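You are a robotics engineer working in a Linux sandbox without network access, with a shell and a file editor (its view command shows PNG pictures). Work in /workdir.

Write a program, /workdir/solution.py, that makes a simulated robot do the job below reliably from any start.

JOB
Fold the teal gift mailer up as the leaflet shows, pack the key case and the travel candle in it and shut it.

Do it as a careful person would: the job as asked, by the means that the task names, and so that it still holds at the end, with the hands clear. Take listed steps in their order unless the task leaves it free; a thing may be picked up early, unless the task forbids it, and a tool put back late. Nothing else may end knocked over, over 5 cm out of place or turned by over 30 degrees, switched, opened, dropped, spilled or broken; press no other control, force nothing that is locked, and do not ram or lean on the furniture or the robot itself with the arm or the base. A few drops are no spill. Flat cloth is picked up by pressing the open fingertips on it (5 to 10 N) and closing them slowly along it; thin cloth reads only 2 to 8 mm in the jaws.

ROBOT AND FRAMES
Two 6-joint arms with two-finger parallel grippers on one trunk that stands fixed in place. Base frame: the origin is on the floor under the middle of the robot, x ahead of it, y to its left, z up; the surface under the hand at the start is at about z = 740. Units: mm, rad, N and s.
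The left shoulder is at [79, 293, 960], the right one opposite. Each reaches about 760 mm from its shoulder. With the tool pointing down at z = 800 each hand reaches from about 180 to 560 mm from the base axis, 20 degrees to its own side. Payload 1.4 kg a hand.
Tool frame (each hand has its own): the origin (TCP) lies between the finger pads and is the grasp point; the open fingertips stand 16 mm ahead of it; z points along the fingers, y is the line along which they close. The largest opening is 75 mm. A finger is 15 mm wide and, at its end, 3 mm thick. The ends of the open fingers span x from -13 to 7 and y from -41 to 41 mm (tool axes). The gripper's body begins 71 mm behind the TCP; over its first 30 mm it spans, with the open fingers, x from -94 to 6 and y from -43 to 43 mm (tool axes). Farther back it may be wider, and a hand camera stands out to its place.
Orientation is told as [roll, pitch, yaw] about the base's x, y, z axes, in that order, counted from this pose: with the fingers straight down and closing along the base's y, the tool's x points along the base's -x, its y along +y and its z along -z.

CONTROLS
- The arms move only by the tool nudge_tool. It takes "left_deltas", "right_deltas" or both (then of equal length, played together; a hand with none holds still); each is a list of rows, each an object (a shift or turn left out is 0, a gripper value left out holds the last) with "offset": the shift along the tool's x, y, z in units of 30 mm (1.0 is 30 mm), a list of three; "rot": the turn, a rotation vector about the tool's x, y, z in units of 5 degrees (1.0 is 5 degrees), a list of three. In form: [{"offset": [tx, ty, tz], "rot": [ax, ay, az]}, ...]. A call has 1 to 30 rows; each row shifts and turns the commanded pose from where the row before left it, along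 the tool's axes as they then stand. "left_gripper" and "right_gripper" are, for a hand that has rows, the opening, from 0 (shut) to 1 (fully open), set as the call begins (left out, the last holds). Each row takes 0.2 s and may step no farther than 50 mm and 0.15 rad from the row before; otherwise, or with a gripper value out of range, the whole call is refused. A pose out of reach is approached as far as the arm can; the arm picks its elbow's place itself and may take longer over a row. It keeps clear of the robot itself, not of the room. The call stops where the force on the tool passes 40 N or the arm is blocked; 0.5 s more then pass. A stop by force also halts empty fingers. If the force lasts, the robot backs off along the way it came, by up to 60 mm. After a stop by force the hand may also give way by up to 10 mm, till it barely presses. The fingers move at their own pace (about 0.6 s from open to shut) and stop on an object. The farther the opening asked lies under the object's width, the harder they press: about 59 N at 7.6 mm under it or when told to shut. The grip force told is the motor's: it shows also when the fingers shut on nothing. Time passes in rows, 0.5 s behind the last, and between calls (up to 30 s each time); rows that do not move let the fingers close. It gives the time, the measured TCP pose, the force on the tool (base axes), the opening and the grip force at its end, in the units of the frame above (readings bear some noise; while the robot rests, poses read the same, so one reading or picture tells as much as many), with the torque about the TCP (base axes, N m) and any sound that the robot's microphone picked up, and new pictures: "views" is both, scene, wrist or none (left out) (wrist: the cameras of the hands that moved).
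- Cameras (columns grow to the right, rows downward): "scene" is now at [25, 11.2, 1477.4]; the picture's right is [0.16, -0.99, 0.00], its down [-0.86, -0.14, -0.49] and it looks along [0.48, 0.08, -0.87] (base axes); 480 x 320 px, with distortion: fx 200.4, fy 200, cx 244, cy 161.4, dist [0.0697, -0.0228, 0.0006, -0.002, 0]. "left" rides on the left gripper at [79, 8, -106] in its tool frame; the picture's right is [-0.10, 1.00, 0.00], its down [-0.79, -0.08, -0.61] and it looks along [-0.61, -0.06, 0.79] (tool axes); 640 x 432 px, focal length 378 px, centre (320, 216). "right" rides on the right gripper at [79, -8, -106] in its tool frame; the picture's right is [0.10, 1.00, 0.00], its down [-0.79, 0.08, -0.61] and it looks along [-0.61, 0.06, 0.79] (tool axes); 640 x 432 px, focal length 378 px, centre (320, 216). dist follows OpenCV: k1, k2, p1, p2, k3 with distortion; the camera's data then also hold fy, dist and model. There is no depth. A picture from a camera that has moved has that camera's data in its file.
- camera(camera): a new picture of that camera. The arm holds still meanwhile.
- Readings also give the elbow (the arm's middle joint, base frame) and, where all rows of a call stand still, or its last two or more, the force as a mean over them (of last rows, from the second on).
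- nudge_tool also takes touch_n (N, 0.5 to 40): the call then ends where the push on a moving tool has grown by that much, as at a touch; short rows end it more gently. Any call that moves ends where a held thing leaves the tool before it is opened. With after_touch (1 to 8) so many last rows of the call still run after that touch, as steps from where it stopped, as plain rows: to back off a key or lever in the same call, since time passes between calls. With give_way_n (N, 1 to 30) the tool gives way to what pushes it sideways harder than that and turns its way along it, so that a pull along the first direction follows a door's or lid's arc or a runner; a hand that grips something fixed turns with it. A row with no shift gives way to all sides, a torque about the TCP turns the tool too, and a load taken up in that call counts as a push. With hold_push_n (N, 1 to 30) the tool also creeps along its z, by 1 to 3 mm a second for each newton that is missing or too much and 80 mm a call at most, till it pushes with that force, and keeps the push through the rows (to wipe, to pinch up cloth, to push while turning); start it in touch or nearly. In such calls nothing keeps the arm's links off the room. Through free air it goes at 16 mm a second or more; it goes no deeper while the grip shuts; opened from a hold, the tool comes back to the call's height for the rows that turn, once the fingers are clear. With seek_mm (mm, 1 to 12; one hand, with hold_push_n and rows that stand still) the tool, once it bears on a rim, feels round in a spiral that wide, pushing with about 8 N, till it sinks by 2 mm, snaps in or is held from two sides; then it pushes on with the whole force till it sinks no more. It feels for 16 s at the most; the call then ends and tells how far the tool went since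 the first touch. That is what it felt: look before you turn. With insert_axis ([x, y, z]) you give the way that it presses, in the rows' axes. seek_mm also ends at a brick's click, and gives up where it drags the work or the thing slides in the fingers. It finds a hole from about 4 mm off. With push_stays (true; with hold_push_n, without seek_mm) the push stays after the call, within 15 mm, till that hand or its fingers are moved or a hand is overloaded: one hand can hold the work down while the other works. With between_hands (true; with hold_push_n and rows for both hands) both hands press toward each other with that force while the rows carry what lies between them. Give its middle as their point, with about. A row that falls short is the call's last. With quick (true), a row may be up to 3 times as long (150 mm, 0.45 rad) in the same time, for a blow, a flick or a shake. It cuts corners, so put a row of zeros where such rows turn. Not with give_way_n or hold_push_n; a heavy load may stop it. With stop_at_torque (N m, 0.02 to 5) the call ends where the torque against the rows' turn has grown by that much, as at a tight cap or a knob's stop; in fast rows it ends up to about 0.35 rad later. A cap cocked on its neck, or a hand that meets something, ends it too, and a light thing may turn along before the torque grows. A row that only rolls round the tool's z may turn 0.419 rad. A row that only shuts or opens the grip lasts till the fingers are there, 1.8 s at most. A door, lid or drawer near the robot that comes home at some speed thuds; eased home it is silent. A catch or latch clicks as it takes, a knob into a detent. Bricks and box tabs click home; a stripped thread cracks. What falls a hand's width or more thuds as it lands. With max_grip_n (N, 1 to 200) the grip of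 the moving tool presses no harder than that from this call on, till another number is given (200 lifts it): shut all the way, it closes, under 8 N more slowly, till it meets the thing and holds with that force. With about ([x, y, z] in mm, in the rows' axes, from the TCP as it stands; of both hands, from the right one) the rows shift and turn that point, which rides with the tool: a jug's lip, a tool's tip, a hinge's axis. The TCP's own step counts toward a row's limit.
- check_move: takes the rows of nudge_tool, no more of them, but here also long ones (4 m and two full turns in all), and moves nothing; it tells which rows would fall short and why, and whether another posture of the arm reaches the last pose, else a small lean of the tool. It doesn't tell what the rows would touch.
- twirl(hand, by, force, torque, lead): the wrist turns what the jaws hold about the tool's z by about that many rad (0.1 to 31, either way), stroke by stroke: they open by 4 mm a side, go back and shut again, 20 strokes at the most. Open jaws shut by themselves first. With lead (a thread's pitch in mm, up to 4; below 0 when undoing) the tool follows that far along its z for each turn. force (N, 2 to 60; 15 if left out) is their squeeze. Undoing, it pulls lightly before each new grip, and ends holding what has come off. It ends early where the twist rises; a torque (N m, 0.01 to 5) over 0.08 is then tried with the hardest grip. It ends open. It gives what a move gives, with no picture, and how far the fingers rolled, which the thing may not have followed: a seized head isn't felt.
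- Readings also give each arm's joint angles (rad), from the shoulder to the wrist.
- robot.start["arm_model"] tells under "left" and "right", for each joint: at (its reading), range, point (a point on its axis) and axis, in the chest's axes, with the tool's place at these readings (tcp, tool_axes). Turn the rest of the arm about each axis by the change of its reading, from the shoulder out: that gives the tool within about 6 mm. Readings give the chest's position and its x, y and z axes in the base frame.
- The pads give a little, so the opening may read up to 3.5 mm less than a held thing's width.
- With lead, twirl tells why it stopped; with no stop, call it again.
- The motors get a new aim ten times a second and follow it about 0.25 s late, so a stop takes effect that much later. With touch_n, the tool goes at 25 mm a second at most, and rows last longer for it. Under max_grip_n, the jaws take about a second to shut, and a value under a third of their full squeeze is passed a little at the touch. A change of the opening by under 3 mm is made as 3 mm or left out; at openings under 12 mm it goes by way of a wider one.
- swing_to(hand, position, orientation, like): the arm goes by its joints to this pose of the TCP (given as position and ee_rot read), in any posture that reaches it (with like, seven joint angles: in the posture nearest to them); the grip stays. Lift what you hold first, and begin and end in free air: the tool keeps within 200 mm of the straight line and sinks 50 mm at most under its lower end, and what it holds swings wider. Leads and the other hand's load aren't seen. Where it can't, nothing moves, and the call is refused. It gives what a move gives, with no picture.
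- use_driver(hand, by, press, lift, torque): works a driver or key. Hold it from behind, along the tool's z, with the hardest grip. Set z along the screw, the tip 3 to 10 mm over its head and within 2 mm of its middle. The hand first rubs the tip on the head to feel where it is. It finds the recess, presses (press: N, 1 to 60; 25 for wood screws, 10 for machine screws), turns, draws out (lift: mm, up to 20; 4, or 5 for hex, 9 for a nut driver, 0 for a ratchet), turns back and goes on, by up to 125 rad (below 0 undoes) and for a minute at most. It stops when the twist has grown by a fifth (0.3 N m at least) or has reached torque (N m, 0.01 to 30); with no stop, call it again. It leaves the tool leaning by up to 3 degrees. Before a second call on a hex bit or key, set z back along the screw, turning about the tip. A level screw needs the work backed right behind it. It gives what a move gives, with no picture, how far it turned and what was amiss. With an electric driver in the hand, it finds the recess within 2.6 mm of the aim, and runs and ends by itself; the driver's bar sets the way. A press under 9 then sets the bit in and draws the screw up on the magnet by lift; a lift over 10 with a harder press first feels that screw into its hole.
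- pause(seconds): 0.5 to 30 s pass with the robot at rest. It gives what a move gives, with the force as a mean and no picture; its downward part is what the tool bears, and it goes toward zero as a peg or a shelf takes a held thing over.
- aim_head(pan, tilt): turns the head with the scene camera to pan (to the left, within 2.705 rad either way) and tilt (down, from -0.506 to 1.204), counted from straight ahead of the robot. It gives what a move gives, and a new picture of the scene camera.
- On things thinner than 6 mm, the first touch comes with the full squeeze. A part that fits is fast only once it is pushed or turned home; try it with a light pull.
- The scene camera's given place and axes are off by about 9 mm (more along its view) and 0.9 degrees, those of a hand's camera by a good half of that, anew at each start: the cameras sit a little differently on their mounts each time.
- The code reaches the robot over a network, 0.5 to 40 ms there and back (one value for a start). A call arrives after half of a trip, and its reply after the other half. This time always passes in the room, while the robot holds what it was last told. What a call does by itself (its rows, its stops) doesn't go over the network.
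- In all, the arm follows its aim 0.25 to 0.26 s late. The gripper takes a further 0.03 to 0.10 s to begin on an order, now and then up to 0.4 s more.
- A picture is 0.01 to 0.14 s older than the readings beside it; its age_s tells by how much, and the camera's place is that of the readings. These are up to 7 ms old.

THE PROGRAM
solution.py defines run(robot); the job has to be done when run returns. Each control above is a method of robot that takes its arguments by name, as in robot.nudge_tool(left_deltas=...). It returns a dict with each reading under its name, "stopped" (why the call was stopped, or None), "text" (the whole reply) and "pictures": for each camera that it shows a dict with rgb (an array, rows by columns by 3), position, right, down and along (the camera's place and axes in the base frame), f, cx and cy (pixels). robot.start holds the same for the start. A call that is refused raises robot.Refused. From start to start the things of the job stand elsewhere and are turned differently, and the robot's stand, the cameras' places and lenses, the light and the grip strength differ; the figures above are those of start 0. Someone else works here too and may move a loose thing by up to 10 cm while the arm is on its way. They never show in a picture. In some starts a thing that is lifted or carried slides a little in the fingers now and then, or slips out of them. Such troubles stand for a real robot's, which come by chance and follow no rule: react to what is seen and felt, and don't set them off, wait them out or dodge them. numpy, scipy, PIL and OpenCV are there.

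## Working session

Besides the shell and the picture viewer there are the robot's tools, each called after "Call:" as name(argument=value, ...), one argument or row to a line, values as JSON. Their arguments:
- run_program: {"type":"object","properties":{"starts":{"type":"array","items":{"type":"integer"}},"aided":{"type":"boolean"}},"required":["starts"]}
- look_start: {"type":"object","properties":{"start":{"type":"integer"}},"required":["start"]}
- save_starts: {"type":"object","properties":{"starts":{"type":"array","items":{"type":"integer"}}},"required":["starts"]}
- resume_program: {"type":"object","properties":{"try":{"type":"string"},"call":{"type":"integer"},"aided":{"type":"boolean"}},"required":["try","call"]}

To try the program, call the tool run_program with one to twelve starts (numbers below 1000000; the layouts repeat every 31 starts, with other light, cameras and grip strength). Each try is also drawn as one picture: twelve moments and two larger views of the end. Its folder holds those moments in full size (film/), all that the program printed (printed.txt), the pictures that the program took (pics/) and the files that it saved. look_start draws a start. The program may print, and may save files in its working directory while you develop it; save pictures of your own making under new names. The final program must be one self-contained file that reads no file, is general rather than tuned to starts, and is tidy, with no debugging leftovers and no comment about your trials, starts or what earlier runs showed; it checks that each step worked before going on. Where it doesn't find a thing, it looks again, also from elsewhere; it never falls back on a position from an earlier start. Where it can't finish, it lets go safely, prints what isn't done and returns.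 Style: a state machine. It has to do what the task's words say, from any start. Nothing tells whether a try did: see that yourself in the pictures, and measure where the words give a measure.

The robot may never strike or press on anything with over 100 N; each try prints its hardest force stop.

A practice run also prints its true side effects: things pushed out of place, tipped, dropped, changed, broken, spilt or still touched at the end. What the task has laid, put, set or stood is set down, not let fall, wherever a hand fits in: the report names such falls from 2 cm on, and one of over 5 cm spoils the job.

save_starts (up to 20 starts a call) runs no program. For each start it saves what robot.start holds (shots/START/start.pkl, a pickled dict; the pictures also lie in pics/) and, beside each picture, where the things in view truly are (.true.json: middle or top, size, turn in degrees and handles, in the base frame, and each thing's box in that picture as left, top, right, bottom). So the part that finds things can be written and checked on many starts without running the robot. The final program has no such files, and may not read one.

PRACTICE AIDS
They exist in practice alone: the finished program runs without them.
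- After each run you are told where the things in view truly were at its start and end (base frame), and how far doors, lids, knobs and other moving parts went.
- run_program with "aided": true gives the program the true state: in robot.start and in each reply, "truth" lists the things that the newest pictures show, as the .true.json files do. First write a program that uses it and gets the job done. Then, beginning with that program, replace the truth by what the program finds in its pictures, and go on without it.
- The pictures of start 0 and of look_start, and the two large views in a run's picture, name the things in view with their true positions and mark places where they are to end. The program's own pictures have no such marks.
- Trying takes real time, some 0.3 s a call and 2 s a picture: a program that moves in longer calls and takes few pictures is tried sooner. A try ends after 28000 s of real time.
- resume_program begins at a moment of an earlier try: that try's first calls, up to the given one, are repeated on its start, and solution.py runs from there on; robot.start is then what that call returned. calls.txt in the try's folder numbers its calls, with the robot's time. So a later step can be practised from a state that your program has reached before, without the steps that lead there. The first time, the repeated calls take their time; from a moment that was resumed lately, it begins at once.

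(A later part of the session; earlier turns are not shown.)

```bash
cd /workdir; cat dev/lib_job.py
```

```text
# ---------------------------------------------------------------- the job



def crease_moment(angle, length):
    """About what it takes to fold a fresh crease this far, in N mm."""
    return length * np.interp(angle, (0, 20, 40, 90, 135), (0, 1.3, 1.7, 1.2, 0.9))


def tangent(angle, size):
    """A push along a rising fold's way, as (u, w, z)."""
    return (0, *polar(size, angle + 90))


class Job:
    def __init__(self, robot):
        self.body = Body(robot)
        self.left, self.right = self.arms = self.body.arms
        self.play = self.body.play
        self.place = None
        self.angles = dict.fromkeys(CREASES, 0.0)

    # ------------------------------------------------------------ common moves

    def site(self, arm):
        """The arm's frame at the middle of the floor, square to the mailer."""
        return Site(arm, self.place, wrap(self.place[2], 90))

    def lid_arm(self):
        """The arm on the lid's side while the lid points sideways."""
        return self.left if abs(wrap(self.place[2])) < 90 else self.right

    def other(self, arm):
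        return self.right if arm is self.left else self.left

    def press(self, path, u, w, *turned, clear=12, force=20):
        """Adds to the path: comes down on the card from above and holds it."""
        site = self.site(path.arm)
        return path.to(site.goal(u, w, clear, *turned)).to(site.goal(u, w, 3, *turned), step=6).push((0, 0, -force))

    def lift_off(self, arm, height=12):
        return arm.path().push(NO_PUSH).shift((0, 0, height), step=12)

    def over_edge(self, path, u, edge, opening):
        corner = (-6.7, opening / 2)
        site = self.site(path.arm)
        return path.to(site.goal(u, edge + 5, 25, -14, 0, 12, corner)).to(site.goal(u, edge + 5, 5, -14, 0, 12, corner), step=10)

    def get_under(self, arm, u, edge, opening, push):
        """Brings the outer finger under the flat card's edge. One corner of the fingertip pushes on the edge
        and lifts it by friction; the hand then rocks about that corner till the other one is underneath."""
        site, corner = self.site(arm), (-6.7, opening / 2)
        self.body.settle(arm)
        path = arm.path().to(site.goal(u, edge + 4, 0.5, -14, 0, 12, corner, (0, 0, -2)), step=2)
        path.to(site.goal(u, edge, 0.5, -14, 0, 12, corner, (0, -4, -3)), step=1).push(site.axes @ (0, -push, -3)).wait(2)
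        for inward, z, yaw, lean, roll, share in ((0, 10, -14, 0, 12, 1), (0.6, 14, -14, 22, 14, 1), (1.4, 16, 8, 22, 30, 0.7),
                                                  (10, 16, 0, 15, 40, 0.2)):
            path.to(site.goal(u, edge - inward, z, yaw, lean, roll, corner, (0, -push * share, 0)), step=2.5, turn_step=3)
        self.play(path)
        self.trace('under', site.tip(corner))

    # ------------------------------------------------------------ steps

    def raise_front(self):
        holder = self.lid_arm()
        arm = self.other(holder)
        site, u, opening = self.site(arm), -42, 22
        self.play(self.press(holder.path(0), u, 135, 0, 14, 10, force=25), self.over_edge(arm.path(opening), u, 110, opening))
        self.get_under(arm, u, 110, opening, 8)

        def on_wall(angle, push=0.0):
            return site.goal(u, *(polar(46, angle) + (51.5, 1.3)), 0, 15, 42, (0, opening / 2), tangent(angle, push))

        def sweep(start, end):
            return arm.path().to(*(on_wall(a, crease_moment(a, 170) / 46) for a in np.arange(start, end + 1, 8)), step=9)

        self.play(self.press(self.lift_off(holder, 17), u, -8, 0, 14, 25, clear=20), arm.path().to(on_wall(8), step=3))
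        self.trace('held')
        self.play(sweep(14, 78).to(on_wall(55), on_wall(28), step=12))
        self.trace('half')
        self.play(self.press(self.lift_off(holder, 8), u, 33, 0, 14, 25))
        self.play(sweep(38, 142))
        self.angles['front'] = 83
        self.trace('over', site.tip((0, opening / 2)))
        self.body.pause(20)
        self.play(arm.path().to(*(on_wall(a) for a in np.linspace(135, 65, 8)), step=9).shift(site.axes @ (0, 15, 40)))
        self.trace('free')

    def raise_back(self):
        arm = self.lid_arm()
        holder = self.other(arm)
        site, hold, u, opening = self.site(arm), self.site(holder), -30, 40
        self.play(self.lift_off(arm, 30).to(site.goal(u, 262, 30, -14, 0, 12)), holder.path(0).shift((0, 0, 50)))
        self.play(self.press(holder.path().to(hold.goal(u, -6, 100, 0, 14, 5)), u, -6, 0, 14, 5),
                  self.over_edge(arm.path(opening), u, 262.4, opening))
        self.get_under(arm, u, 262.4, opening, 6)

        def on_lid(angle, push=0.0):
            yaw = np.interp(angle, (80, 140), (0, -25))
            return site.goal(u, *(polar(192, angle) + (51.5, 1.3)), yaw, 10, 45, (0, opening / 2), tangent(angle, push))

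        self.play(arm.path().to(on_lid(4), step=4).to(*(on_lid(a, 1.0) for a in np.linspace(8, 70, 12)), step=24)
                  .to(*(on_lid(a) for a in np.linspace(60, 25, 6)), step=30))
        self.trace('up')
        self.play(self.press(self.lift_off(holder, 65).to(hold.goal(-120, 0, 70, -45, 14, 0), hold.goal(-163, 15, 60, -90, 20, -15)), -166, 15, -90, 20, -17))
        self.trace('held')
        self.play(arm.path().to(*(on_lid(a, 1.0) for a in np.linspace(32, 146, 19)), step=24))
        self.angles['back'] = 81
        self.trace('over', site.tip((0, opening / 2)))
        self.body.pause(20)
        self.play(arm.path().to(*(on_lid(a) for a in np.linspace(138, 72, 11)), step=24).shift(site.axes @ (0, 10, 50)))
        self.trace('free')

    def face_front(self):
        """Takes the front wall between the fingers and turns the mailer till that wall faces the robot."""
        arm = self.lid_arm()
        holder, start = self.other(arm), self.place.copy()
        self.play(self.lift_off(holder, 25).to(self.site(holder).goal(-170, 60, 110, -60, 14, 0), Site(holder).goal(300, 330, 100, -20)))
        site = self.site(arm)
        self.play(arm.path(40).to(site.goal(-50, 60, 245, 0, 35, 45), site.goal(-50, -58, 210, 0, 35, 30), site.goal(-30, -58, 80, 0, 25))
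                  .to(site.goal(-30, -57, 28, 0, 25), step=14))
        self.play(arm.path(0).to(site.goal(-30, -51.5, 28, 0, 25), step=1.5).wait(4), max_grip_n=20)
        self.trace('pinched', arm.width)
        end = vec(*FRONT_ON, start[2] + wrap(-90 - start[2]))
        self.play(arm.path().to(*(Site(arm, p, site.heading + p[2] - start[2]).goal(-30, -51.5, 30, 0, 25)
                                  for p in np.linspace(start, end, 19)[1:]), step=15))
        self.place = end
        self.play(arm.path(40).wait(2).shift((0, 0, 70), step=18), max_grip_n=200)
        self.trace('turned')

    def hold_floor(self, holder):
        site = self.site(holder)
        return self.press(holder.path(0).over(site.goal(-8, 24, 80, 0, 24, 10), 95), -8, 24, 0, 24, 10, force=14)

    def stand_by(self, arm, height=110):
        """The path that takes a hand up and out to its own side."""
        return arm.path().push(NO_PUSH).over(self.site(arm).goal(-50, 220, 130, 0, 20, 10), height)

    def ear_point(self, wall, angle, radius=38.0, height=10.0, off=4.0):
        """A point off the outer face of the ear at this angle, as (u, w, z)."""
        s = 1 if wall == 'back' else -1
        along, across = polar(1, self.angles[wall]), polar(1, self.angles[wall] + 90)
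        out, inward = polar(radius, angle) + polar(off, angle - 90)
        u, z = (51.5, 1.3) + along * height + across * inward
        return s * u, 85 + out, z

    def fold_ear(self, arm, wall):
        site = self.site(arm)
        stages = np.array({'front': ((-18, 30, 30), (0, 30, 30), (45, 25, 30), (90, 20, 35), (EAR_OVER, 18, 38)),
                           'back': ((-18, 10, 45), (0, 10, 45), (45, 25, 45), (90, 35, 38), (EAR_OVER, 37, 35))}[wall], float)

        def on_ear(angle, push=0.0):
            lean, roll = (np.interp(angle, stages[:, 0], column) for column in stages[:, 1:].T)
            point = vec(*self.ear_point(wall, angle))
            return site.goal(*point, 0, lean, roll, push=push * unit(self.ear_point(wall, angle + 1) - point))

        start = on_ear(-18)
        self.play(arm.path(0).over((start[0] + site.axes @ (0, 45, 25), *start[1:]), 70).to(start, step=18)
                  .to(*(on_ear(a, crease_moment(a, 53) / 38) for a in np.linspace(-9, EAR_OVER, 16)), step=9))
        self.trace(wall + ' ear over', site.tip())
        self.body.pause(5)
        self.angles[wall + ' ear', -arm.side] = 86
        self.play(arm.path().to(*(on_ear(a) for a in np.linspace(EAR_OVER - 12, 60, 6)), step=12).shift(site.axes @ (0, 45, 30)))
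        self.trace('free')

    def hold_lid(self, holder):
        """Pinches the lid's edge from the side and stands the back wall upright with it."""
        site, lean = self.site(holder), 62

        def on_lid(angle, out=0.0, push=0.0):
            u, z = polar(103, angle) + (51.5, 1.3)
            return site.goal(u, 67 + out, z, -90, lean, 90 - angle, push=(0, 0, -push))

        now = self.angles['back']
        self.play(holder.path(60).over(on_lid(now, 100), 100).to(on_lid(now), step=24))
        self.trace('round lid')
        self.play(holder.path(0).wait(5), max_grip_n=35)
        self.trace('pinched', holder.width)
        self.play(holder.path().to(on_lid(91), step=6).to(on_lid(91, 0, 6)))
        self.angles['back'] = 91
        self.trace('lid held', site.tip())

    def nudge_front(self, arm):
        site = self.site(arm)
        self.play(arm.path(0).over(site.goal(-90, 50, 48, 0, 25, 10), 110).to(site.goal(-60, 50, 48, 0, 25, 10), step=6).wait(2))
        self.trace('nudged', site.tip())
        self.play(arm.path().to(site.goal(-76, 50, 48, 0, 25, 10), step=4).shift((-10, 0, 60)))
        self.angles['front'] = 82
        self.trace('free')

    def on_flap(self, arm, angle, finger, push=0.0, radius=106):
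        return self.site(arm).goal(-26, *(polar(radius, angle) + (88.2, 1.3)), 0, 25, 38, (0, finger), tangent(angle, push))

    def raise_side(self, arm):
        site, opening = self.site(arm), 40
        self.play(self.over_edge(arm.path(opening), -26, 210.4, opening))
        self.get_under(arm, -26, 210.4, opening, 6)
        self.play(arm.path().to(self.on_flap(arm, 6, opening / 2), step=4)
                  .to(*(self.on_flap(arm, a, opening / 2, 1.2) for a in np.linspace(12, 80, 10)), step=18))
        self.trace('upright')
        self.play(arm.path().to(*(self.on_flap(arm, a, opening / 2) for a in np.linspace(68, 32, 4)), step=24).shift(site.axes @ (0, 15, 35)))
        self.angles['outer', -arm.side] = 37
        self.trace('let go')

    def roll_side(self, arm):
        site, opening = self.site(arm), 60
        inner = -opening / 2 - 2.5
        self.play(arm.path(opening).over(self.on_flap(arm, 20, inner, 0, 145), 125).to(self.on_flap(arm, 24, inner), step=15))
        self.angles['outer', -arm.side] = 90
        self.play(arm.path().to(*(self.on_flap(arm, a, inner, 1.2) for a in np.linspace(32, 90, 8)), step=16))
        self.trace('upright')
        for angles in (np.linspace(100, 135, 5), np.linspace(145, 180, 5)):
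            self.play(arm.path().to(*(site.goal(-11, *(polar(np.interp(a, (90, 180), (46, 38)), a) + (83, 61)), 0, 30,
                                                np.interp(a, (90, 180), (38, 0)), (0, -opening / 2 - 1), tangent(a, 3.5)) for a in angles), step=8))
            self.trace('rolled', site.tip((0, -opening / 2)))
        self.angles.update({('top', -arm.side): 90, ('inner', -arm.side): 30})
        self.play(arm.path().to(site.goal(-11, 105, 48, 0, 30, 0, (0, opening / 2), (0, 0, -3)), step=5))
        self.trace('down', site.tip((0, -opening / 2)))
        self.seat_tab(arm)

    def seat_tab(self, arm):
        """Draws the inner wall against the outer one, stroking it down so that its tab drops into the slot."""
        site = self.site(arm)

        def astride(opening, z, roll=0.0, clear=0.0, push=0.0):
            return site.goal(-10, 89.5 + clear + (60 - z) * np.tan(np.radians(roll)), z, 0, 30, -roll, (0, opening / 2), (0, 0, -push))

        for opening, z, push in ((48, 38, 2), (42, 27, 2), (32, 23, 0), (17, 25, -1)):
            self.play(arm.path(opening).to(astride(opening, z, 0, 1.5, push), step=4).wait(1))
            self.trace('closing', site.tip((0, -opening / 2)), arm.width)
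        clicks = self.body.clicks
        for roll, push in ((7, -1), (11, 3), (14, 6), (17, 8), (20, 8), (12, 9), (19, 10)):
            self.play(arm.path().to(astride(17, 25, roll, 0, push), turn_step=1.2))
            self.trace('roll', roll, site.tip((0, -opening / 2)), arm.width)
            if self.body.clicks > clicks:
                break
        self.angles.update({('top', -arm.side): 80, ('inner', -arm.side): 99})
        self.play(arm.path(44).to(site.goal(-10, 85, 25, 0, 30, 0)).wait(2).shift((0, 0, 60), step=24))
        self.trace('out')

    def release_lid(self, holder):
        self.play(holder.path(50).push(NO_PUSH), max_grip_n=200)
        self.trace('open')
        self.play(holder.path().shift(self.site(holder).axes @ (0, 130, 10)))
        self.trace('away')

    def press_side(self, arm):
        site = self.site(arm)
        self.play(arm.path(0).over(site.goal(-8, 84, 70, -60, 15, 0), 80).to(site.goal(-8, 84, 63, -60, 15, 0), step=3).push((0, 0, -10)).wait(2))
        self.trace('pressed', site.tip())
        self.play(self.lift_off(arm, 20))

    def hold_wall(self, holder):
        """Pinches the finished side wall and presses the box on the table."""
        site = self.site(holder)
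        self.play(holder.path(36).over(site.goal(-30, 85, 72, 0, 55, 0), 85).to(site.goal(-15, 85, 49, 0, 55, 0), step=14))
        self.play(holder.path(0).wait(3), max_grip_n=45)
        self.play(holder.path().push((0, 0, -15)))
        self.trace('wall held', site.tip(), holder.width)

    def release_wall(self, holder):
        self.play(holder.path().push(NO_PUSH))
        self.play(holder.path(36), max_grip_n=200)
        self.play(holder.path().shift(self.site(holder).axes @ (-30, 0, 40)))

    def fold_tuck(self, arm):
        site, lid = self.site(arm), self.angles['lid']
        crease = vec(51.5, 60.2) + polar(99.9, 90 + lid)

        def on_tuck(angle, out=0.0, push=0.0):
            u, z = crease + polar(28, 90 + lid + angle)
            return site.goal(u, 48 + out, z, -90, 75, -lid - angle, push=(push, 0, 0))

        self.play(arm.path(40).over(on_tuck(0, 70), 170).to(on_tuck(0), step=24))
        self.play(arm.path(0).wait(3), max_grip_n=35)
        self.trace('tuck held', site.tip(), arm.width)
        self.play(arm.path().to(*(on_tuck(a, 0, crease_moment(a, 144) / 100) for a in np.linspace(7, TUCK_OVER, 17)), turn_step=7.5))
        self.trace('tuck over', site.tip())
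        self.angles['tuck'] = 58
        self.play(arm.path().to(*(on_tuck(a) for a in np.linspace(TUCK_OVER - 7, 60, 8)), turn_step=7.5))
        self.play(arm.path(30), max_grip_n=200)
        self.play(arm.path().to(on_tuck(60, 90)))
        self.trace('free')

    def fold_wing(self, arm):
        site = self.site(arm)
        stages = np.array(((-20, 5, 45), (0, 5, 45), (45, 15, 45), (90, 30, 48), (WING_OVER, 45, 52)), float)

        def on_wing(angle, push=0.0):
            lean, roll = (np.interp(angle, stages[:, 0], column) for column in stages[:, 1:].T)
            out, ahead = polar(37, angle) + polar(4, angle - 90)
            along = polar(push, angle + 90)
            return site.goal(51.5 - ahead, 76.9 + out, 110, 0, lean, roll, push=(-along[1], along[0], 0))

        start = on_wing(-22)
        self.play(arm.path(0).over((start[0] + site.axes @ (0, 60, 10), *start[1:]), 120).to(start, step=20))
        for angles in np.array_split(np.linspace(-10, WING_OVER, 18), 3):
            self.play(arm.path().to(*(on_wing(a, crease_moment(a, 90) / 37) for a in angles), step=9))
            self.trace('wing', angles[-1], site.tip())
        self.body.pause(4)
        self.angles['wing', -arm.side] = 90
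        self.play(arm.path().to(*(on_wing(a) for a in np.linspace(WING_OVER - 14, 70, 6)), step=12).shift(site.axes @ (-10, 50, 20)))
        self.trace('free')

    def press_wall(self, holder):
        site = self.site(holder)

        def on_wall(w, z):
            return site.goal(0, w, z, -90, 62, 0, (6.5, 0))

        self.play(holder.path(66).over(on_wall(120, 85), 85).to(on_wall(85, 70), step=18))
        self.body.settle(holder)
        self.play(holder.path().to(on_wall(85, 62), step=3).push((0, 0, -18)))
        self.trace('wall pressed', site.tip((6.5, 0)))

    def shut_lid(self, arm):
        site = self.site(arm)

        def faces(lid, tuck, on_lid, on_tuck):
            """Points on the outer faces of lid and tuck flap, these far from their crease, as (u, z)."""
            crease = vec(51.5, 60.2) + polar(99.9, 90 + lid)
            return (crease - polar(on_lid, 90 + lid) + polar(1.3, lid), crease + polar(on_tuck, 90 + lid + tuck) + polar(1.3, lid + tuck))

        def far_finger(lid, on_lid, opening, roll, push=(0, 0), off=0.0):
            u, z = faces(lid, 0, on_lid, 0)[0] + polar(off, lid)
            return site.goal(u, 8, z, -90, 35, roll, (6.5, opening / 2), (push[0], 0, push[1]))

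        def beak(lid, tuck):
            a, b = faces(lid, tuck, 30, 38)
            on_tuck = np.interp(tuck, (58, 117), (0, 160)) / 38
            on_lid = (crease_moment(lid, 154) - on_tuck * (38 + polar(99.9, tuck)[0])) / 70
            opening, roll = np.linalg.norm(a - b), np.degrees(np.arctan2(b[1] - a[1], a[0] - b[0]))
            return opening, far_finger(lid, 30, opening, roll, -polar(on_lid, lid) - polar(on_tuck, lid + tuck))

        self.play(arm.path(75).over(far_finger(self.angles['lid'], 30, 75, 0, off=10), 205))
        self.trace('behind lid', site.tip((6.5, 37.5)))
        self.play(arm.path().to(*(far_finger(a, 30, 75, np.interp(a, (25, 52), (0, 17)), -polar(crease_moment(a, 154) / 70, a))
                                  for a in np.linspace(4, 52, 13)), step=8))
        self.angles['lid'] = 52
        self.trace('lid down', site.tip((6.5, 37.5)))
        for tuck in (60, 80, 100, 117):
            opening, goal = beak(52, tuck)
            self.play(arm.path(opening).to(goal, step=5, turn_step=4))
            self.angles['tuck'] = tuck
            self.trace('beak', tuck, site.tip((6.5, opening / 2)), arm.width)
        self.play(arm.path().to(*(beak(a, 117)[1] for a in (56, 60, 64)), step=3))
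        self.angles['lid'] = 64
        self.trace('tuck in', site.tip((6.5, opening / 2)))
        self.play(arm.path().to(*(far_finger(a, d, opening, -25, -polar(2.5, a)) for a, d in ((66, 12), (74, 12), (82, 12), (90, 12))), step=4))
        self.angles.update(lid=90, tuck=90)
        self.trace('shut', site.tip((6.5, opening / 2)))
        self.play(arm.path().push((0, 0, -10)).wait(2))
        self.trace('pressed', site.tip((6.5, opening / 2)))


TUCK_OVER = 115
WING_OVER = 165
EAR_OVER = 143
FRONT_ON = (420, 0)
```

```bash
cd /workdir; cat dev/dbg.py dev/dry.py /tmp/t.py dev/mk.sh dev/show.py dev/zoom.py
```

```text
# ---------------------------------------------------------------- development only
import pickle, os, copy
np.set_printoptions(precision=1, suppress=True, linewidth=170)
LOG = []; PICS = []; TRUTH = {}
NAMES = {'front wall': 'front', 'back wall': 'back', 'lid': 'lid', 'tuck flap': 'tuck'}
for _w, _s in (('left', -1), ('right', 1)):
    NAMES.update({f'{_w} {a}': (b, _s) for a, b in (('outer wall', 'outer'), ('wall top', 'top'), ('inner wall', 'inner'), ('front ear', 'front ear'), ('back ear', 'back ear'), ('lid wing', 'wing'))})
def short(c): return c[:2] if isinstance(c, str) else ''.join(w[0] for w in c[0].split()) + 'LR'[c[1] > 0]
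DUMMY = {h + k: v for h in SIDE for k, v in (('_position', (330, 300 * SIDE[h], 900)), ('_ee_rot', (0, 0, 0)), ('_width', 0), ('_contact_force', (0, 0, 0)))}
class Spy:
    def __init__(s, robot):
        s.r = robot; s.start = dict(DUMMY, **robot.start); s.Refused = robot.Refused; s.n = 0; s.body = s.job = None; s.time = 0; s.eat(robot.start)
    def eat(s, r):
        s.time = r.get('time', s.time)
        for t in r.get('truth') or []: TRUTH[t['name'].replace('teal gift mailer', '').strip()] = dict(t, n=s.n)
        for l in r.get('text', '').split('\n'):
            if s.n and ('sound' in l or 'heard' in l or 'click' in l or 'thud' in l): print('   SOUND', s.n + OFFSET[0], l[:150])
    def __getattr__(s, name):
        def call(**kw):
            r = getattr(s.r, name)(**kw); s.n += 1; s.eat(r)
            e = dict(n=s.n + OFFSET[0], name=name, reply={k: v for k, v in r.items() if k != 'pictures'})
            if s.body: e['arms'] = {a.name: dict(sent=a.sent, goal=a.goal, way=a.way.copy(), lead=a.lead.copy(), err=a.err.copy(), mount=a.mount, q=a.q, width=a.width) for a in s.body.arms}
            if s.job: e['job'] = copy.deepcopy({k: v for k, v in s.job.__dict__.items() if k not in ('body', 'left', 'right', 'arms', 'play', 'spy') and not callable(v)})
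            e['kw'] = kw; LOG.append(e)
            for c, p in (r.get('pictures') or {}).items(): PICS.append(dict(p, cam=c, log=len(LOG) - 1, n=s.n))
            return r
        return call
def true_angles(since=-1): return {c: TRUTH[n]['now'] for n, c in NAMES.items() if n in TRUTH and TRUTH[n]['n'] > since}
def true_place(n):
    t = TRUTH['']; P = [(0, 0)]; Q = [t['centre'][:2]]
    for name, c in NAMES.items():
        if name in TRUTH and TRUTH[name]['n'] == t['n'] and PANELS[c][0] == 'floor': P.append(PANELS[c][1][:2]); Q.append(TRUTH[name]['pivot'][:2])
    P, Q = np.array(P, float), np.array(Q, float)
    return least_squares(lambda x: np.r_[(P @ rot_z(x[2])[:2, :2].T + x[:2] - Q).ravel(), x[2] - t['yaw']], vec(*t['centre'][:2], t['yaw'])).x
def dump(): pickle.dump((LOG, PICS), open('log.pkl', 'wb'))
OFFSET = [0]
class Dev(Job):
    quiet = False
    def __init__(s, robot):
        s.spy = Spy(robot); Job.__init__(s, s.spy); s.spy.body = s.body; s.spy.job = s; s.bias = np.zeros(3)
    def trace(s, label, *more):
        if s.quiet: return
        a = true_angles(s.spy.n - 1); t = TRUTH.get('', {})
        print(f'{s.spy.n + OFFSET[0]} {s.spy.time:.0f}s', label, *more, ' '.join(f'{short(c)}={v:.0f}' for c, v in a.items() if abs(v) > 1.6), '|', *((true_place(0), t['tilt'] or '') if t.get('n') == s.spy.n else ()))
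    def locate(s, *a, **k):
        s.body.look(); s.place = true_place(0) + s.bias; s.angles.update(true_angles(s.spy.n - 1))
    def checkpoint(s, name): print('CHECKPOINT', name, 'call', s.spy.n + OFFSET[0])
    def restore(s, run, call):
        log = pickle.load(open(f'/workdir/runs/{run}/log.pkl', 'rb'))[0]; e = [e for e in log if e['n'] == call][0]; OFFSET[0] = call
        s.__dict__.update(e.get('job', {}))
        for a in s.arms:
            a.__dict__.update(e['arms'][a.name]); a.q_goal = a.joints_for(a.goal)
            if 'now the measured' in str([x for x in log if x['n'] == call][0]['reply'].get('stopped')): print('RESTORED AT A STOP')
            a.update([x for x in log if x['n'] <= call and 'left_position' in x['reply']][-1]['reply'])
    def quick_cal(s):
        body = s.body
        body.play(*(a.path().to(Site(a).goal(330, 440, 140)) for a in body.arms))
        guess, _ = search_blank(body.look(), (430, -30), 260, np.arange(-180, 180, 5)); place = guess
        for a in body.arms: a.mount = fit_mount(a.name, [body.look(a)])
        S = []
        for a in body.arms:
            for k, (dx, dy, z, yaw, lean, roll) in enumerate([(-20, 70, 130, 50, 5, 0), (20, 20, 70, 20, 15, 20), (0, 30, 60, 90, 0, -10), (-10, -20, 90, 70, 25, 10), (-50, 60, 50, 0, 0, -10), (0, 30, 80, 100, 15, 15)]):
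                body.play(a.path().to(Site(a, place).goal(dx - 20, dy, z, -yaw, lean, roll)))
                v = body.look(a)
                pl = search_blank(v, place, 40, place[2] + np.arange(-12, 13, 2))[0] if k == 0 else place
                r = camera_over_blank(v, pl)
                if r: S.append((v, r)); place, res = calibrate(S, place, guess)
                else: print('no fit', a.name, k)
            body.play(a.path().to(Site(a).goal(330, 300, 140)))
        body.look(); s.place = place; s.bias = place - true_place(0); s.bias[2] = wrap(s.bias[2]); print('place', place, 'bias', s.bias, 'res', res.std(0))
def run(robot):
    job = Dev(robot)
    try: experiment(job)
    except Failure as e: print('FAIL', e)
    finally: dump()
# offline dry run: perfect arms, prints reach margins and clearances for each play()
import sys,pickle
src=''.join(open('/workdir/dev/'+f).read() for f in ('lib_geom.py','lib_see.py','lib_fit.py','lib_arm.py','lib_job.py') if __import__('os').path.exists('/workdir/dev/'+f))
exec(src)
from scipy.spatial import ConvexHull
np.set_printoptions(precision=1,suppress=True,linewidth=170)
def short(c): return c[:2] if isinstance(c, str) else ''.join(w[0] for w in c[0].split()) + 'LR'[c[1] > 0]
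PTS={}
for n,(pa,at,ax,ol) in PANELS.items():
    g=np.stack(np.meshgrid(np.arange(ol[:,0].min(),ol[:,0].max(),6),np.arange(ol[:,1].min(),ol[:,1].max(),6)),-1).reshape(-1,2)
    g=[p for p in g if cv2.pointPolygonTest(ol.astype('f4'),tuple(map(float,p)),False)>0]
    for a,b in zip(ol,np.roll(ol,-1,0)): g+=list(np.linspace(a,b,int(np.linalg.norm(b-a)/2.5)+2))
    PTS[n]=np.c_[np.array(g),np.full(len(g),1.3)]
HC={}
def hulls(w):
    w=round(w)
    if w not in HC:
        H=hand_hulls(w);pts=[]
        for h in H:
            c=ConvexHull(h)
            for s in c.simplices:
                for a,b in((0,1),(1,2),(0,2)):pts+=list(np.linspace(h[s[a]],h[s[b]],6))
        HC[w]=[ConvexHull(h).equations for h in H],np.unique(np.round(pts),axis=0)
    return HC[w]
PART=['tip','fing','tip','fing','rail','body','wrist','cam']
def gap(goal,w,pts):
    l=(pts-goal[0])@goal[1];d=[(l@e[:,:3].T+e[:,3]).max(1).min() for e in hulls(w)[0]];k=int(np.argmin(d));return d[k],PART[k]
def world_pts(place,angles):
    o,A=box_frame(place);return {n:(PTS[n]@R.T+t)@A.T+o for n,(R,t) in panel_frames(angles).items()}
class Fake:
    def __init__(s):
        s.start=pickle.load(open('/workdir/shots/3/start.pkl','rb'))
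class Dry(Job):
    verbose=True
    def __init__(s,place,**angles):
        Job.__init__(s,Fake());s.place=vec(*place);s.play=s.body.play=s.fake_play;s.body.settle=lambda*a,**k:None;s.t=0;s.body.pause=s.fake_pause;s.body.look=lambda*a:None
        for a in s.arms:a.goal=Site(a).goal(330,300,140);a.q=a.joints_for(a.goal)
    def fake_pause(s,t):s.t+=t
    def trace(s,label,*m):
        if s.verbose:print('--',label,round(s.t))
    def locate(s,*a,**k):pass
    def fake_play(s,*paths,**o):
        n=max(1,*(len(p.goals) for p in paths));s.t+=0.2*n+0.5*np.ceil(n/30);W=world_pts(s.place,s.angles);out=[]
        for p in paths:
            p.wait(n-len(p.goals))
            if p.grip is not None:p.arm.width=max(p.grip,0)
        G={a:[a.goal]*n for a in s.arms};G.update({p.arm:p.goals for p in paths})
        for p in paths:
            a=p.arm;Q=np.array([a.joints_for(g) for g in p.goals]);m=np.minimum(Q-JOINT_LOW,JOINT_HIGH-Q);k,j=np.unravel_index(m.argmin(),m.shape)
            t=f'{a.name[0].upper()}'
            if m.min()<0.15:t+=f' JOINT{j+1} {m.min():.2f}@{k}'
            C=[arm_chain(a.name,q+a.jacobian(q)@g[2]/JOINT_STIFFNESS)[-1] for q,g in zip(Q,p.goals)]
            for nm,at,top in (('WRISTX',(-44,0,-166.3),975),('CAMX',(79,0,-106),900)):
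                wx=min([999]+[x[0] for x in (c[0]+c[1]@at for c in C) if x[2]<top])
                if wx<220:t+=f' {nm} {wx:.0f}'
            low=min(((hulls(a.width)[1][hulls(a.width)[1][:,2]<-20]@g[1].T+g[0])[:,2].min()-TABLE) for g in p.goals)
            if low<22:t+=f' low {low:.0f}'
            for name,pts in W.items():
                if np.ptp(pts[:,2])<3 and pts[:,2].max()<TABLE+4:continue
                d=[gap(g,a.width,pts) for g in p.goals];k=int(np.argmin([x[0] for x in d]))
                if d[k][0]<9:t+=f' {short(name)}:{d[k][1]} {d[k][0]-1.3:.0f}@{k}'
            out.append(t)
        d=[min(gap(l,s.left.width,hulls(s.right.width)[1]@r[1].T+r[0])[0],gap(r,s.right.width,hulls(s.left.width)[1]@l[1].T+l[0])[0]) for l,r in zip(G[s.left],G[s.right])]
        wr=min(np.linalg.norm((l[0]-44*l[1][:,0]-166.3*l[1][:,2])-(r[0]-44*r[1][:,0]-166.3*r[1][:,2])) for l,r in zip(G[s.left],G[s.right]))
        if min(d)<70 or wr<170:out.append(f'HANDS {min(d):.0f}@{np.argmin(d)} wr {wr:.0f}')
        for p in paths:p.arm.goal=p.end;p.arm.q=p.arm.q_goal=p.arm.joints_for(p.end)
        if s.verbose:print(f'   n={n}',' | '.join(out))
exec(open('/workdir/dev/dry.py').read())
j=Dry((426,1,-89)); j.angles.update(front=90,back=90)
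for s in (1,-1): j.angles.update({('outer',s):90,('top',s):80,('inner',s):99,('front ear',s):90,('back ear',s):90})
j.verbose=False;j.play(j.stand_by(j.left),j.stand_by(j.right));j.verbose=True
j.hold_wall(j.right); j.fold_tuck(j.left); j.fold_wing(j.left); j.release_wall(j.right)
j.play(j.stand_by(j.right)); j.hold_wall(j.left); j.fold_wing(j.right); j.release_wall(j.left); j.play(j.stand_by(j.right))
j.press_wall(j.left); j.shut_lid(j.right)
#!/bin/bash
# mk.sh exp.py : library + debug + experiment -> solution.py
cd /workdir; cat dev/lib_geom.py dev/lib_see.py $(ls dev/lib_fit.py 2>/dev/null) dev/lib_arm.py $(ls dev/lib_job.py 2>/dev/null) dev/dbg.py $1 > solution.py; python3 -m py_compile solution.py
import sys,glob,cv2,numpy as np,os
# usage: show.py RUN idx,idx.. [cols] [scale]   (indices into pics taken after the start; 'all')
run=sorted(glob.glob(f'runs/{sys.argv[1]}*'))[-1] if sys.argv[1]!='last' else sorted(glob.glob('runs/*'),key=lambda s:int(os.path.basename(s).split('_')[0]))[-1]
fs=sorted([f for f in glob.glob(run+'/pics/*.png') if not os.path.basename(f).startswith('000')],key=lambda f:(int(os.path.basename(f).split('_')[0]),f))
a=sys.argv[2]
idx=range(len(fs)) if a=='all' else (range(len(fs))[slice(*[int(x) if x else None for x in a.split(':')])] if ':' in a else [int(i) for i in a.split(',')])
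cols=int(sys.argv[3]) if len(sys.argv)>3 else 2;sc=float(sys.argv[4]) if len(sys.argv)>4 else 1
W,H=int(640*sc),int(432*sc);ims=[]
for i in idx:
    im=cv2.imread(fs[i])
    if 'scene' in fs[i]: pass
    im=cv2.resize(im,(W,H),interpolation=cv2.INTER_AREA if sc<1 and 'scene' not in fs[i] else cv2.INTER_CUBIC)
    im=(255*(im/255.)**0.75).astype('uint8')
    cv2.putText(im,f'{i}:'+os.path.basename(fs[i])[:-4],(3,14),0,0.5,(0,0,255),1);ims.append(im)
while len(ims)%cols:ims.append(np.zeros((H,W,3),'uint8'))
cv2.imwrite('v/a.png',np.vstack([np.hstack(ims[i:i+cols]) for i in range(0,len(ims),cols)]));print(run,len(fs))
import sys,glob,cv2,numpy as np,os
# zoom.py RUN idx,.. x0 y0 w h scale cols
run=sorted(glob.glob(f'runs/{sys.argv[1]}*'))[-1] if sys.argv[1]!='last' else sorted(glob.glob('runs/*'),key=lambda s:int(os.path.basename(s).split('_')[0]))[-1]
fs=sorted([f for f in glob.glob(run+'/pics/*.png') if not os.path.basename(f).startswith('000')],key=lambda f:(int(os.path.basename(f).split('_')[0]),f))
x,y,w,h,sc,cols=map(int,sys.argv[3:9]);ims=[]
for i in map(int,sys.argv[2].split(',')):
    im=cv2.resize(cv2.imread(fs[i])[y:y+h,x:x+w],None,fx=sc,fy=sc,interpolation=cv2.INTER_CUBIC);im=(255*(im/255.)**0.7).astype('uint8')
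    cv2.putText(im,f'{i}',(3,14),0,0.5,(0,0,255),1);ims.append(im)
while len(ims)%cols:ims.append(ims[0]*0)
cv2.imwrite('v/a.png',np.vstack([np.hstack(ims[i:i+cols]) for i in range(0,len(ims),cols)]))
```

```bash
cd /workdir; cat dev/lib_see.py
```

```text
# ---------------------------------------------------------------- pictures

class View:
    """A picture with its camera. Hand cameras are placed by the arm's calibration."""

    def __init__(self, picture, arm=None):
        self.rgb = picture['rgb']
        self.f = vec(picture['f'], picture.get('fy', picture['f']))
        self.centre = vec(picture['cx'], picture['cy'])
        self.dist = np.array(picture.get('dist', np.zeros(5)), float)
        self.arm = arm
        self.pos = np.array(picture['position'], float)
        self.axes = np.stack([picture['right'], picture['down'], picture['along']], 1)
        if arm:
            self.q, self.way, self.width = arm.q.copy(), arm.way.copy(), arm.width
            self.pos, self.axes = arm.camera_pose(self.q, self.way)
        image = self.rgb.astype(np.float32)
        bright = image.reshape(-1, 3)[::7]
        bright = bright[bright[:, 0] >= np.percentile(bright[:, 0], 93)].mean(0)
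        self.image = image / bright
        self.grey = self.image.mean(-1)
        self.teal = (self.image[..., 1] + self.image[..., 2]) / 2 - self.image[..., 0]
        self.hue = self.teal / (self.grey + 0.03)

    def project(self, points, pos=None, axes=None):
        local = (points - (self.pos if pos is None else pos)) @ (self.axes if axes is None else axes)
        uv = local[..., :2] / np.maximum(local[..., 2:], 5.0)
        if self.dist.any():
            r2 = np.minimum((uv ** 2).sum(-1, keepdims=True), 3.5)
            uv = uv * (1 + r2 * (self.dist[0] + r2 * self.dist[1]))
        return uv * self.f + self.centre

    def sample(self, layer, uv):
        return map_coordinates(layer, [uv[..., 1], uv[..., 0]], order=1, cval=np.nan)

    def top_view(self, layer, grid):
        """The layer as it lies on a grid of points in the room; NaN outside the picture."""
        uv = self.project(grid).astype(np.float32)
        return cv2.remap(layer, uv[..., 0], uv[..., 1], cv2.INTER_LINEAR, borderValue=(np.nan,) * 3)


def plane_grid(centre, half, step, z):
    line = np.arange(-half, half + 0.1, step)
    x, y = np.meshgrid(centre[0] + line, centre[1] + line)
    return np.stack([x, y, np.full_like(x, z)], -1)


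def image_normals(view, points, tangents, pos, axes):
    uv = view.project(points, pos, axes)
    t = unit(view.project(points + 0.1 * tangents, pos, axes) - uv)
    return uv, np.c_[-t[:, 1], t[:, 0]]


def find_steps(view, layer, uv, normals, radius):
    """Along each normal: where the layer rises most, by how much, and the point's offsets."""
    s = np.arange(-radius - 2, radius + 2.1, 0.5)
    values = view.sample(layer, uv[:, None] + normals[:, None] * s[:, None])
    rise = np.nan_to_num(values[:, 4:] - values[:, :-4])
    k = rise.argmax(1)
    inside = (k > 0) & (k < rise.shape[1] - 1)
    k, i = np.clip(k, 1, rise.shape[1] - 2), np.arange(len(k))
    a, b, c = rise[i, k - 1], rise[i, k], rise[i, k + 1]
    offset = s[k + 2] + 0.25 * np.clip((c - a) / (2 * b - a - c + 1e-9), -1, 1)
    return uv + normals * offset[:, None], b * inside


def robust_step(residual, size, scale, spread, so_far):
    """One damped Gauss-Newton step; gives the step, the information matrix and the residuals."""
    r = residual(np.zeros(size))
    J = np.stack([(residual(0.01 * e) - r) / 0.01 for e in np.eye(size)], 1)
    step = np.zeros(size)
    for _ in range(4):
        w = 1 / (scale ** 2 + (r + J @ step) ** 2)
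        info = (J.T * w) @ J
        step = np.linalg.solve(info + np.diag(spread ** -2.0), -(J.T * w) @ r - so_far / spread ** 2)
    return step, info, r + J @ step


def fit_mount(hand, views):
    """Where the camera sits on the hand, from the fingers' outline. None if they don't show clearly."""
    nominal = vec(79.47, 7.72 * SIDE[hand], -105.76)
    x, spread = np.zeros(6), vec(4, 4, 4, 0.5, 0.5, 0.5)

    def mount(x):
        return nominal + x[:3], turn(x[3:]) @ MOUNT_AXES[hand]

    for radius in (45, 35, 25, 15, 8, 4, 3, 3):
        found = []
        for view in views:
            points, tangents = [], []
            for s in (1, -1):
                edge = (FINGER_EDGE + (0, view.width / 2, 0)) * (1, s, 1)
                for a, b, n in zip(edge[:-1], edge[1:], (0, 14, 10, 2, 6, 14)):
                    points += [a + (b - a) * (k + 1) / (n + 1) for k in range(n)]
                    tangents += [s * unit(b - a)] * n
            points = np.array(points)
            uv, normals = image_normals(view, points, np.array(tangents), *mount(x))
            at, rise = find_steps(view, view.image[..., 1], uv, normals, radius)
            good = (rise > 0.1) & (view.sample(view.image[..., 1], at - 2 * normals) < 0.42)
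            found.append((view, points[good], normals[good], at[good]))
        step, _, r = robust_step(lambda d: np.concatenate(
            [((v.project(p, *mount(x + d)) - at) * n).sum(1) for v, p, n, at in found]), 6, radius / 4, spread, x)
        x = x + step
    return mount(x) if (np.abs(r) < 1).sum() > 55 * len(views) else None


def blank_mask(step, half, yaw):
    mask = np.zeros((2 * half + 1,) * 2, np.uint8)
    for _, _, _, outline in PANELS.values():
        cv2.fillPoly(mask, [np.round((outline @ rot_z(yaw)[:2, :2].T / step + half) * 8).astype(np.int32)], 1, shift=3)
    return mask


def search_blank(view, centre, within, yaws, step=4.0):
    """The flat blank's (x, y, yaw) near centre that fits the picture best, and the share of it in view."""
    half = int(290 / step)
    grid = plane_grid(centre, half * step + step * np.ceil(within / step), step, TABLE + CARD)
    hue, grey = view.top_view(view.hue, grid), view.top_view(view.grey, grid)
    teal = hue > 0.4
    vote = teal.astype(np.float32) - ((hue < 0.2) & (grey > 0.55))
    best = None
    for yaw in yaws:
        mask = blank_mask(step, half, yaw)
        rim = cv2.dilate(mask, np.ones((7, 7), np.uint8)) - mask
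        _, score, _, (i, j) = cv2.minMaxLoc(cv2.matchTemplate(vote, mask.astype(np.float32) - rim, cv2.TM_CCORR))
        if best is None or score > best[0]:
            seen = (teal[j:j + len(mask), i:i + len(mask)] * mask).sum() / mask.sum()
            best = (score, vec(*grid[j + half, i + half, :2], yaw), seen)
    return best[1], best[2]


def blank_rim():
    """Points on the flat blank's rim that have open table beside them, with the rim's direction."""
    mask, points, tangents = blank_mask(0.5, 600, 0), [], []
    for _, _, _, outline in PANELS.values():
        for a, b in zip(outline, np.roll(outline, -1, 0)):
            length, t = np.linalg.norm(b - a), unit(b - a)
            for d in np.arange(1.5, length - 1.4, 2.5):
                beside = np.round((a + t * d + np.outer((1.5, 5), (t[1], -t[0]))) * 2 + 600).astype(int)
                if not mask[beside[:, 1], beside[:, 0]].any() and not (abs(a[0]) > 210 and abs(a[1] + t[1] * d) < 12):
                    points.append((*(a + t * d), CARD))
                    tangents.append((*t, 0))
    return np.array(points), np.array(tangents)


RIM = blank_rim()


def camera_over_blank(view, place, radii=(24, 16, 10, 6, 4, 3, 3)):
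    """The camera's pose in the flat blank's frame and its information matrix, or None."""
    origin, axes = box_frame(place)
    pos, R = axes.T @ (view.pos - origin), axes.T @ view.axes
    x, spread = np.zeros(6), vec(25, 25, 15, 5, 5, 5)
    level = np.percentile(view.teal[view.hue > 0.4], 60) if (view.hue > 0.4).sum() > 500 else 1.0
    for radius in radii:
        uv, normals = image_normals(view, *RIM, pos + x[:3], turn(x[3:]) @ R)
        at, rise = find_steps(view, -view.teal, uv, normals, radius)
        good = (rise > 0.35 * level) & (view.sample(view.hue, at - 3 * normals) > 0.35) \
            & (view.sample(view.grey, at + 5 * normals) > 0.45)
        if good.sum() < 40:
            return None
        step, info, r = robust_step(lambda d: ((view.project(RIM[0][good], pos + (x + d)[:3], turn((x + d)[3:]) @ R)
                                                - at[good]) * normals[good]).sum(1), 6, radius / 4, spread, x)
        x = x + step
    if (np.abs(r) < 1).sum() < max(50, 0.7 * len(r)):
        return None
    return pos + x[:3], turn(x[3:]) @ R, info
```

```bash
cd /workdir; ls runs | tail -8; ls runs/056_start29; ls runs/056_start29/film; tail -20 runs/056_start29/printed.txt; cat dev/x.py; nproc
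```

```text
049_start29
050_start29
051_start29
052_start29
053_start29
054_start29
055_start29
056_start29
calls.txt
film
film.png
log.pkl
pics
printed.txt
solution.py
00_274s.png
01_290s.png
02_290s.png
03_307s.png
04_327s.png
05_344s.png
06_344s.png
07_364s.png
08_376s.png
09_384s.png
10_384s.png
11_384s.png
142 356s closing [-17.3  43.8  36.7] 48.3 fr=88 oL=88 tL=99 iL=28 feL=89 beL=89 oR=90 tR=80 iR=99 beR=89 | [421.6   2.9 -87. ] 
143 358s closing [-14.   48.9  28.3] 42.9 fr=88 ba=89 oL=90 tL=99 iL=39 feL=89 beL=89 oR=90 tR=80 iR=99 beR=89 | [421.6   2.6 -87.1] 
144 359s closing [-13.   58.3  25.5] 31.8 fr=88 ba=89 oL=90 tL=99 iL=51 feL=90 beL=90 oR=90 tR=80 iR=99 beR=89 | [422.    2.2 -86.9] 
146 362s closing [-10.6  72.5  27.6] 17.4 fr=88 oL=89 tL=76 iL=93 feL=89 beL=89 oR=90 tR=80 iR=99 beR=89 | [423.4   1.4 -87.1] 
147 364s roll 7 [-10.2  73.2  26.8] 17.1 fr=88 oL=90 tL=72 iL=99 feL=90 beL=90 oR=90 tR=80 iR=99 beR=89 | [423.4   1.7 -87.1] 
148 365s roll 11 [-10.6  74.6  25.6] 17.7 fr=88 oL=90 tL=70 iL=104 feL=90 beL=90 oR=90 tR=80 iR=99 beR=89 | [423.4   1.7 -87.1] 
149 366s roll 14 [-11.1  76.3  24.5] 17.7 fr=88 oL=90 tL=69 iL=107 feL=90 beL=90 oR=90 tR=80 iR=99 beR=89 | [423.4   1.7 -87.1] 
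150 367s roll 17 [-11.2  78.   22.1] 17.7 fr=88 oL=90 tL=78 iL=102 feL=90 beL=90 oR=90 tR=80 iR=99 beR=89 | [423.4   1.7 -87.1] 
   SOUND 151 heard: click
151 368s roll 20 [-11.   78.6  21.5] 18.9 fr=88 oL=90 tL=80 iL=101 feL=90 beL=90 oR=90 tR=80 iR=99 beR=89 | [423.4   1.7 -87.1] 
152 371s out oL=90 tL=80 iL=99 feL=89 beL=90 oR=90 tR=80 iR=99 beR=89 | [422.    1.  -86.8] 
153 372s open oL=90 tL=80 iL=99 feL=89 beL=90 oR=90 tR=80 iR=99 feR=89 beR=89 | [422.    1.  -86.8] 
154 373s away fr=89 ba=90 oL=90 tL=80 iL=99 feL=89 beL=90 oR=90 tR=80 beR=89 | [422.2   1.  -86.8] 
CHECKPOINT rolled call 156
157 380s pressed [-10.5  81.9  63.4] fr=89 ba=90 oL=90 tL=80 iL=99 feL=89 beL=89 tR=80 | [426.6   0.7 -89.1] 
160 384s done oL=90 tL=80 iL=99 feL=89 beL=89 oR=90 tR=80 iR=99 feR=89 beR=89 | [426.3   0.7 -89. ] 
CHECKPOINT box call 160
{'name': 'teal gift mailer inside', 'top': [430.0, 1.0, 743.0], 'size': [132.0, 76.0]}
{'name': 'teal gift mailer left inner wall', 'centre': [425.0, 82.0, 773.0], 'now': 99.0}
{'name': 'teal gift mailer right inner wall', 'centre': [428.0, -81.0, 773.0], 'now': 98.7}
def experiment(j):
    j.restore('055_start29', 141)
    arm, holder = j.left, j.right
    j.seat_tab(arm); j.release_lid(holder); j.play(j.stand_by(holder)); j.locate(); j.checkpoint('rolled')
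    j.press_side(arm)
    j.play(j.stand_by(j.left)); j.locate(); j.trace('done'); j.checkpoint('box')
    for a in j.arms: j.body.look(a)
    for t in TRUTH.values(): print({k: v for k, v in t.items() if k in ('name', 'centre', 'now', 'top', 'size')}) if 'top' in t or 'inner' in t['name'] else 0
2
```

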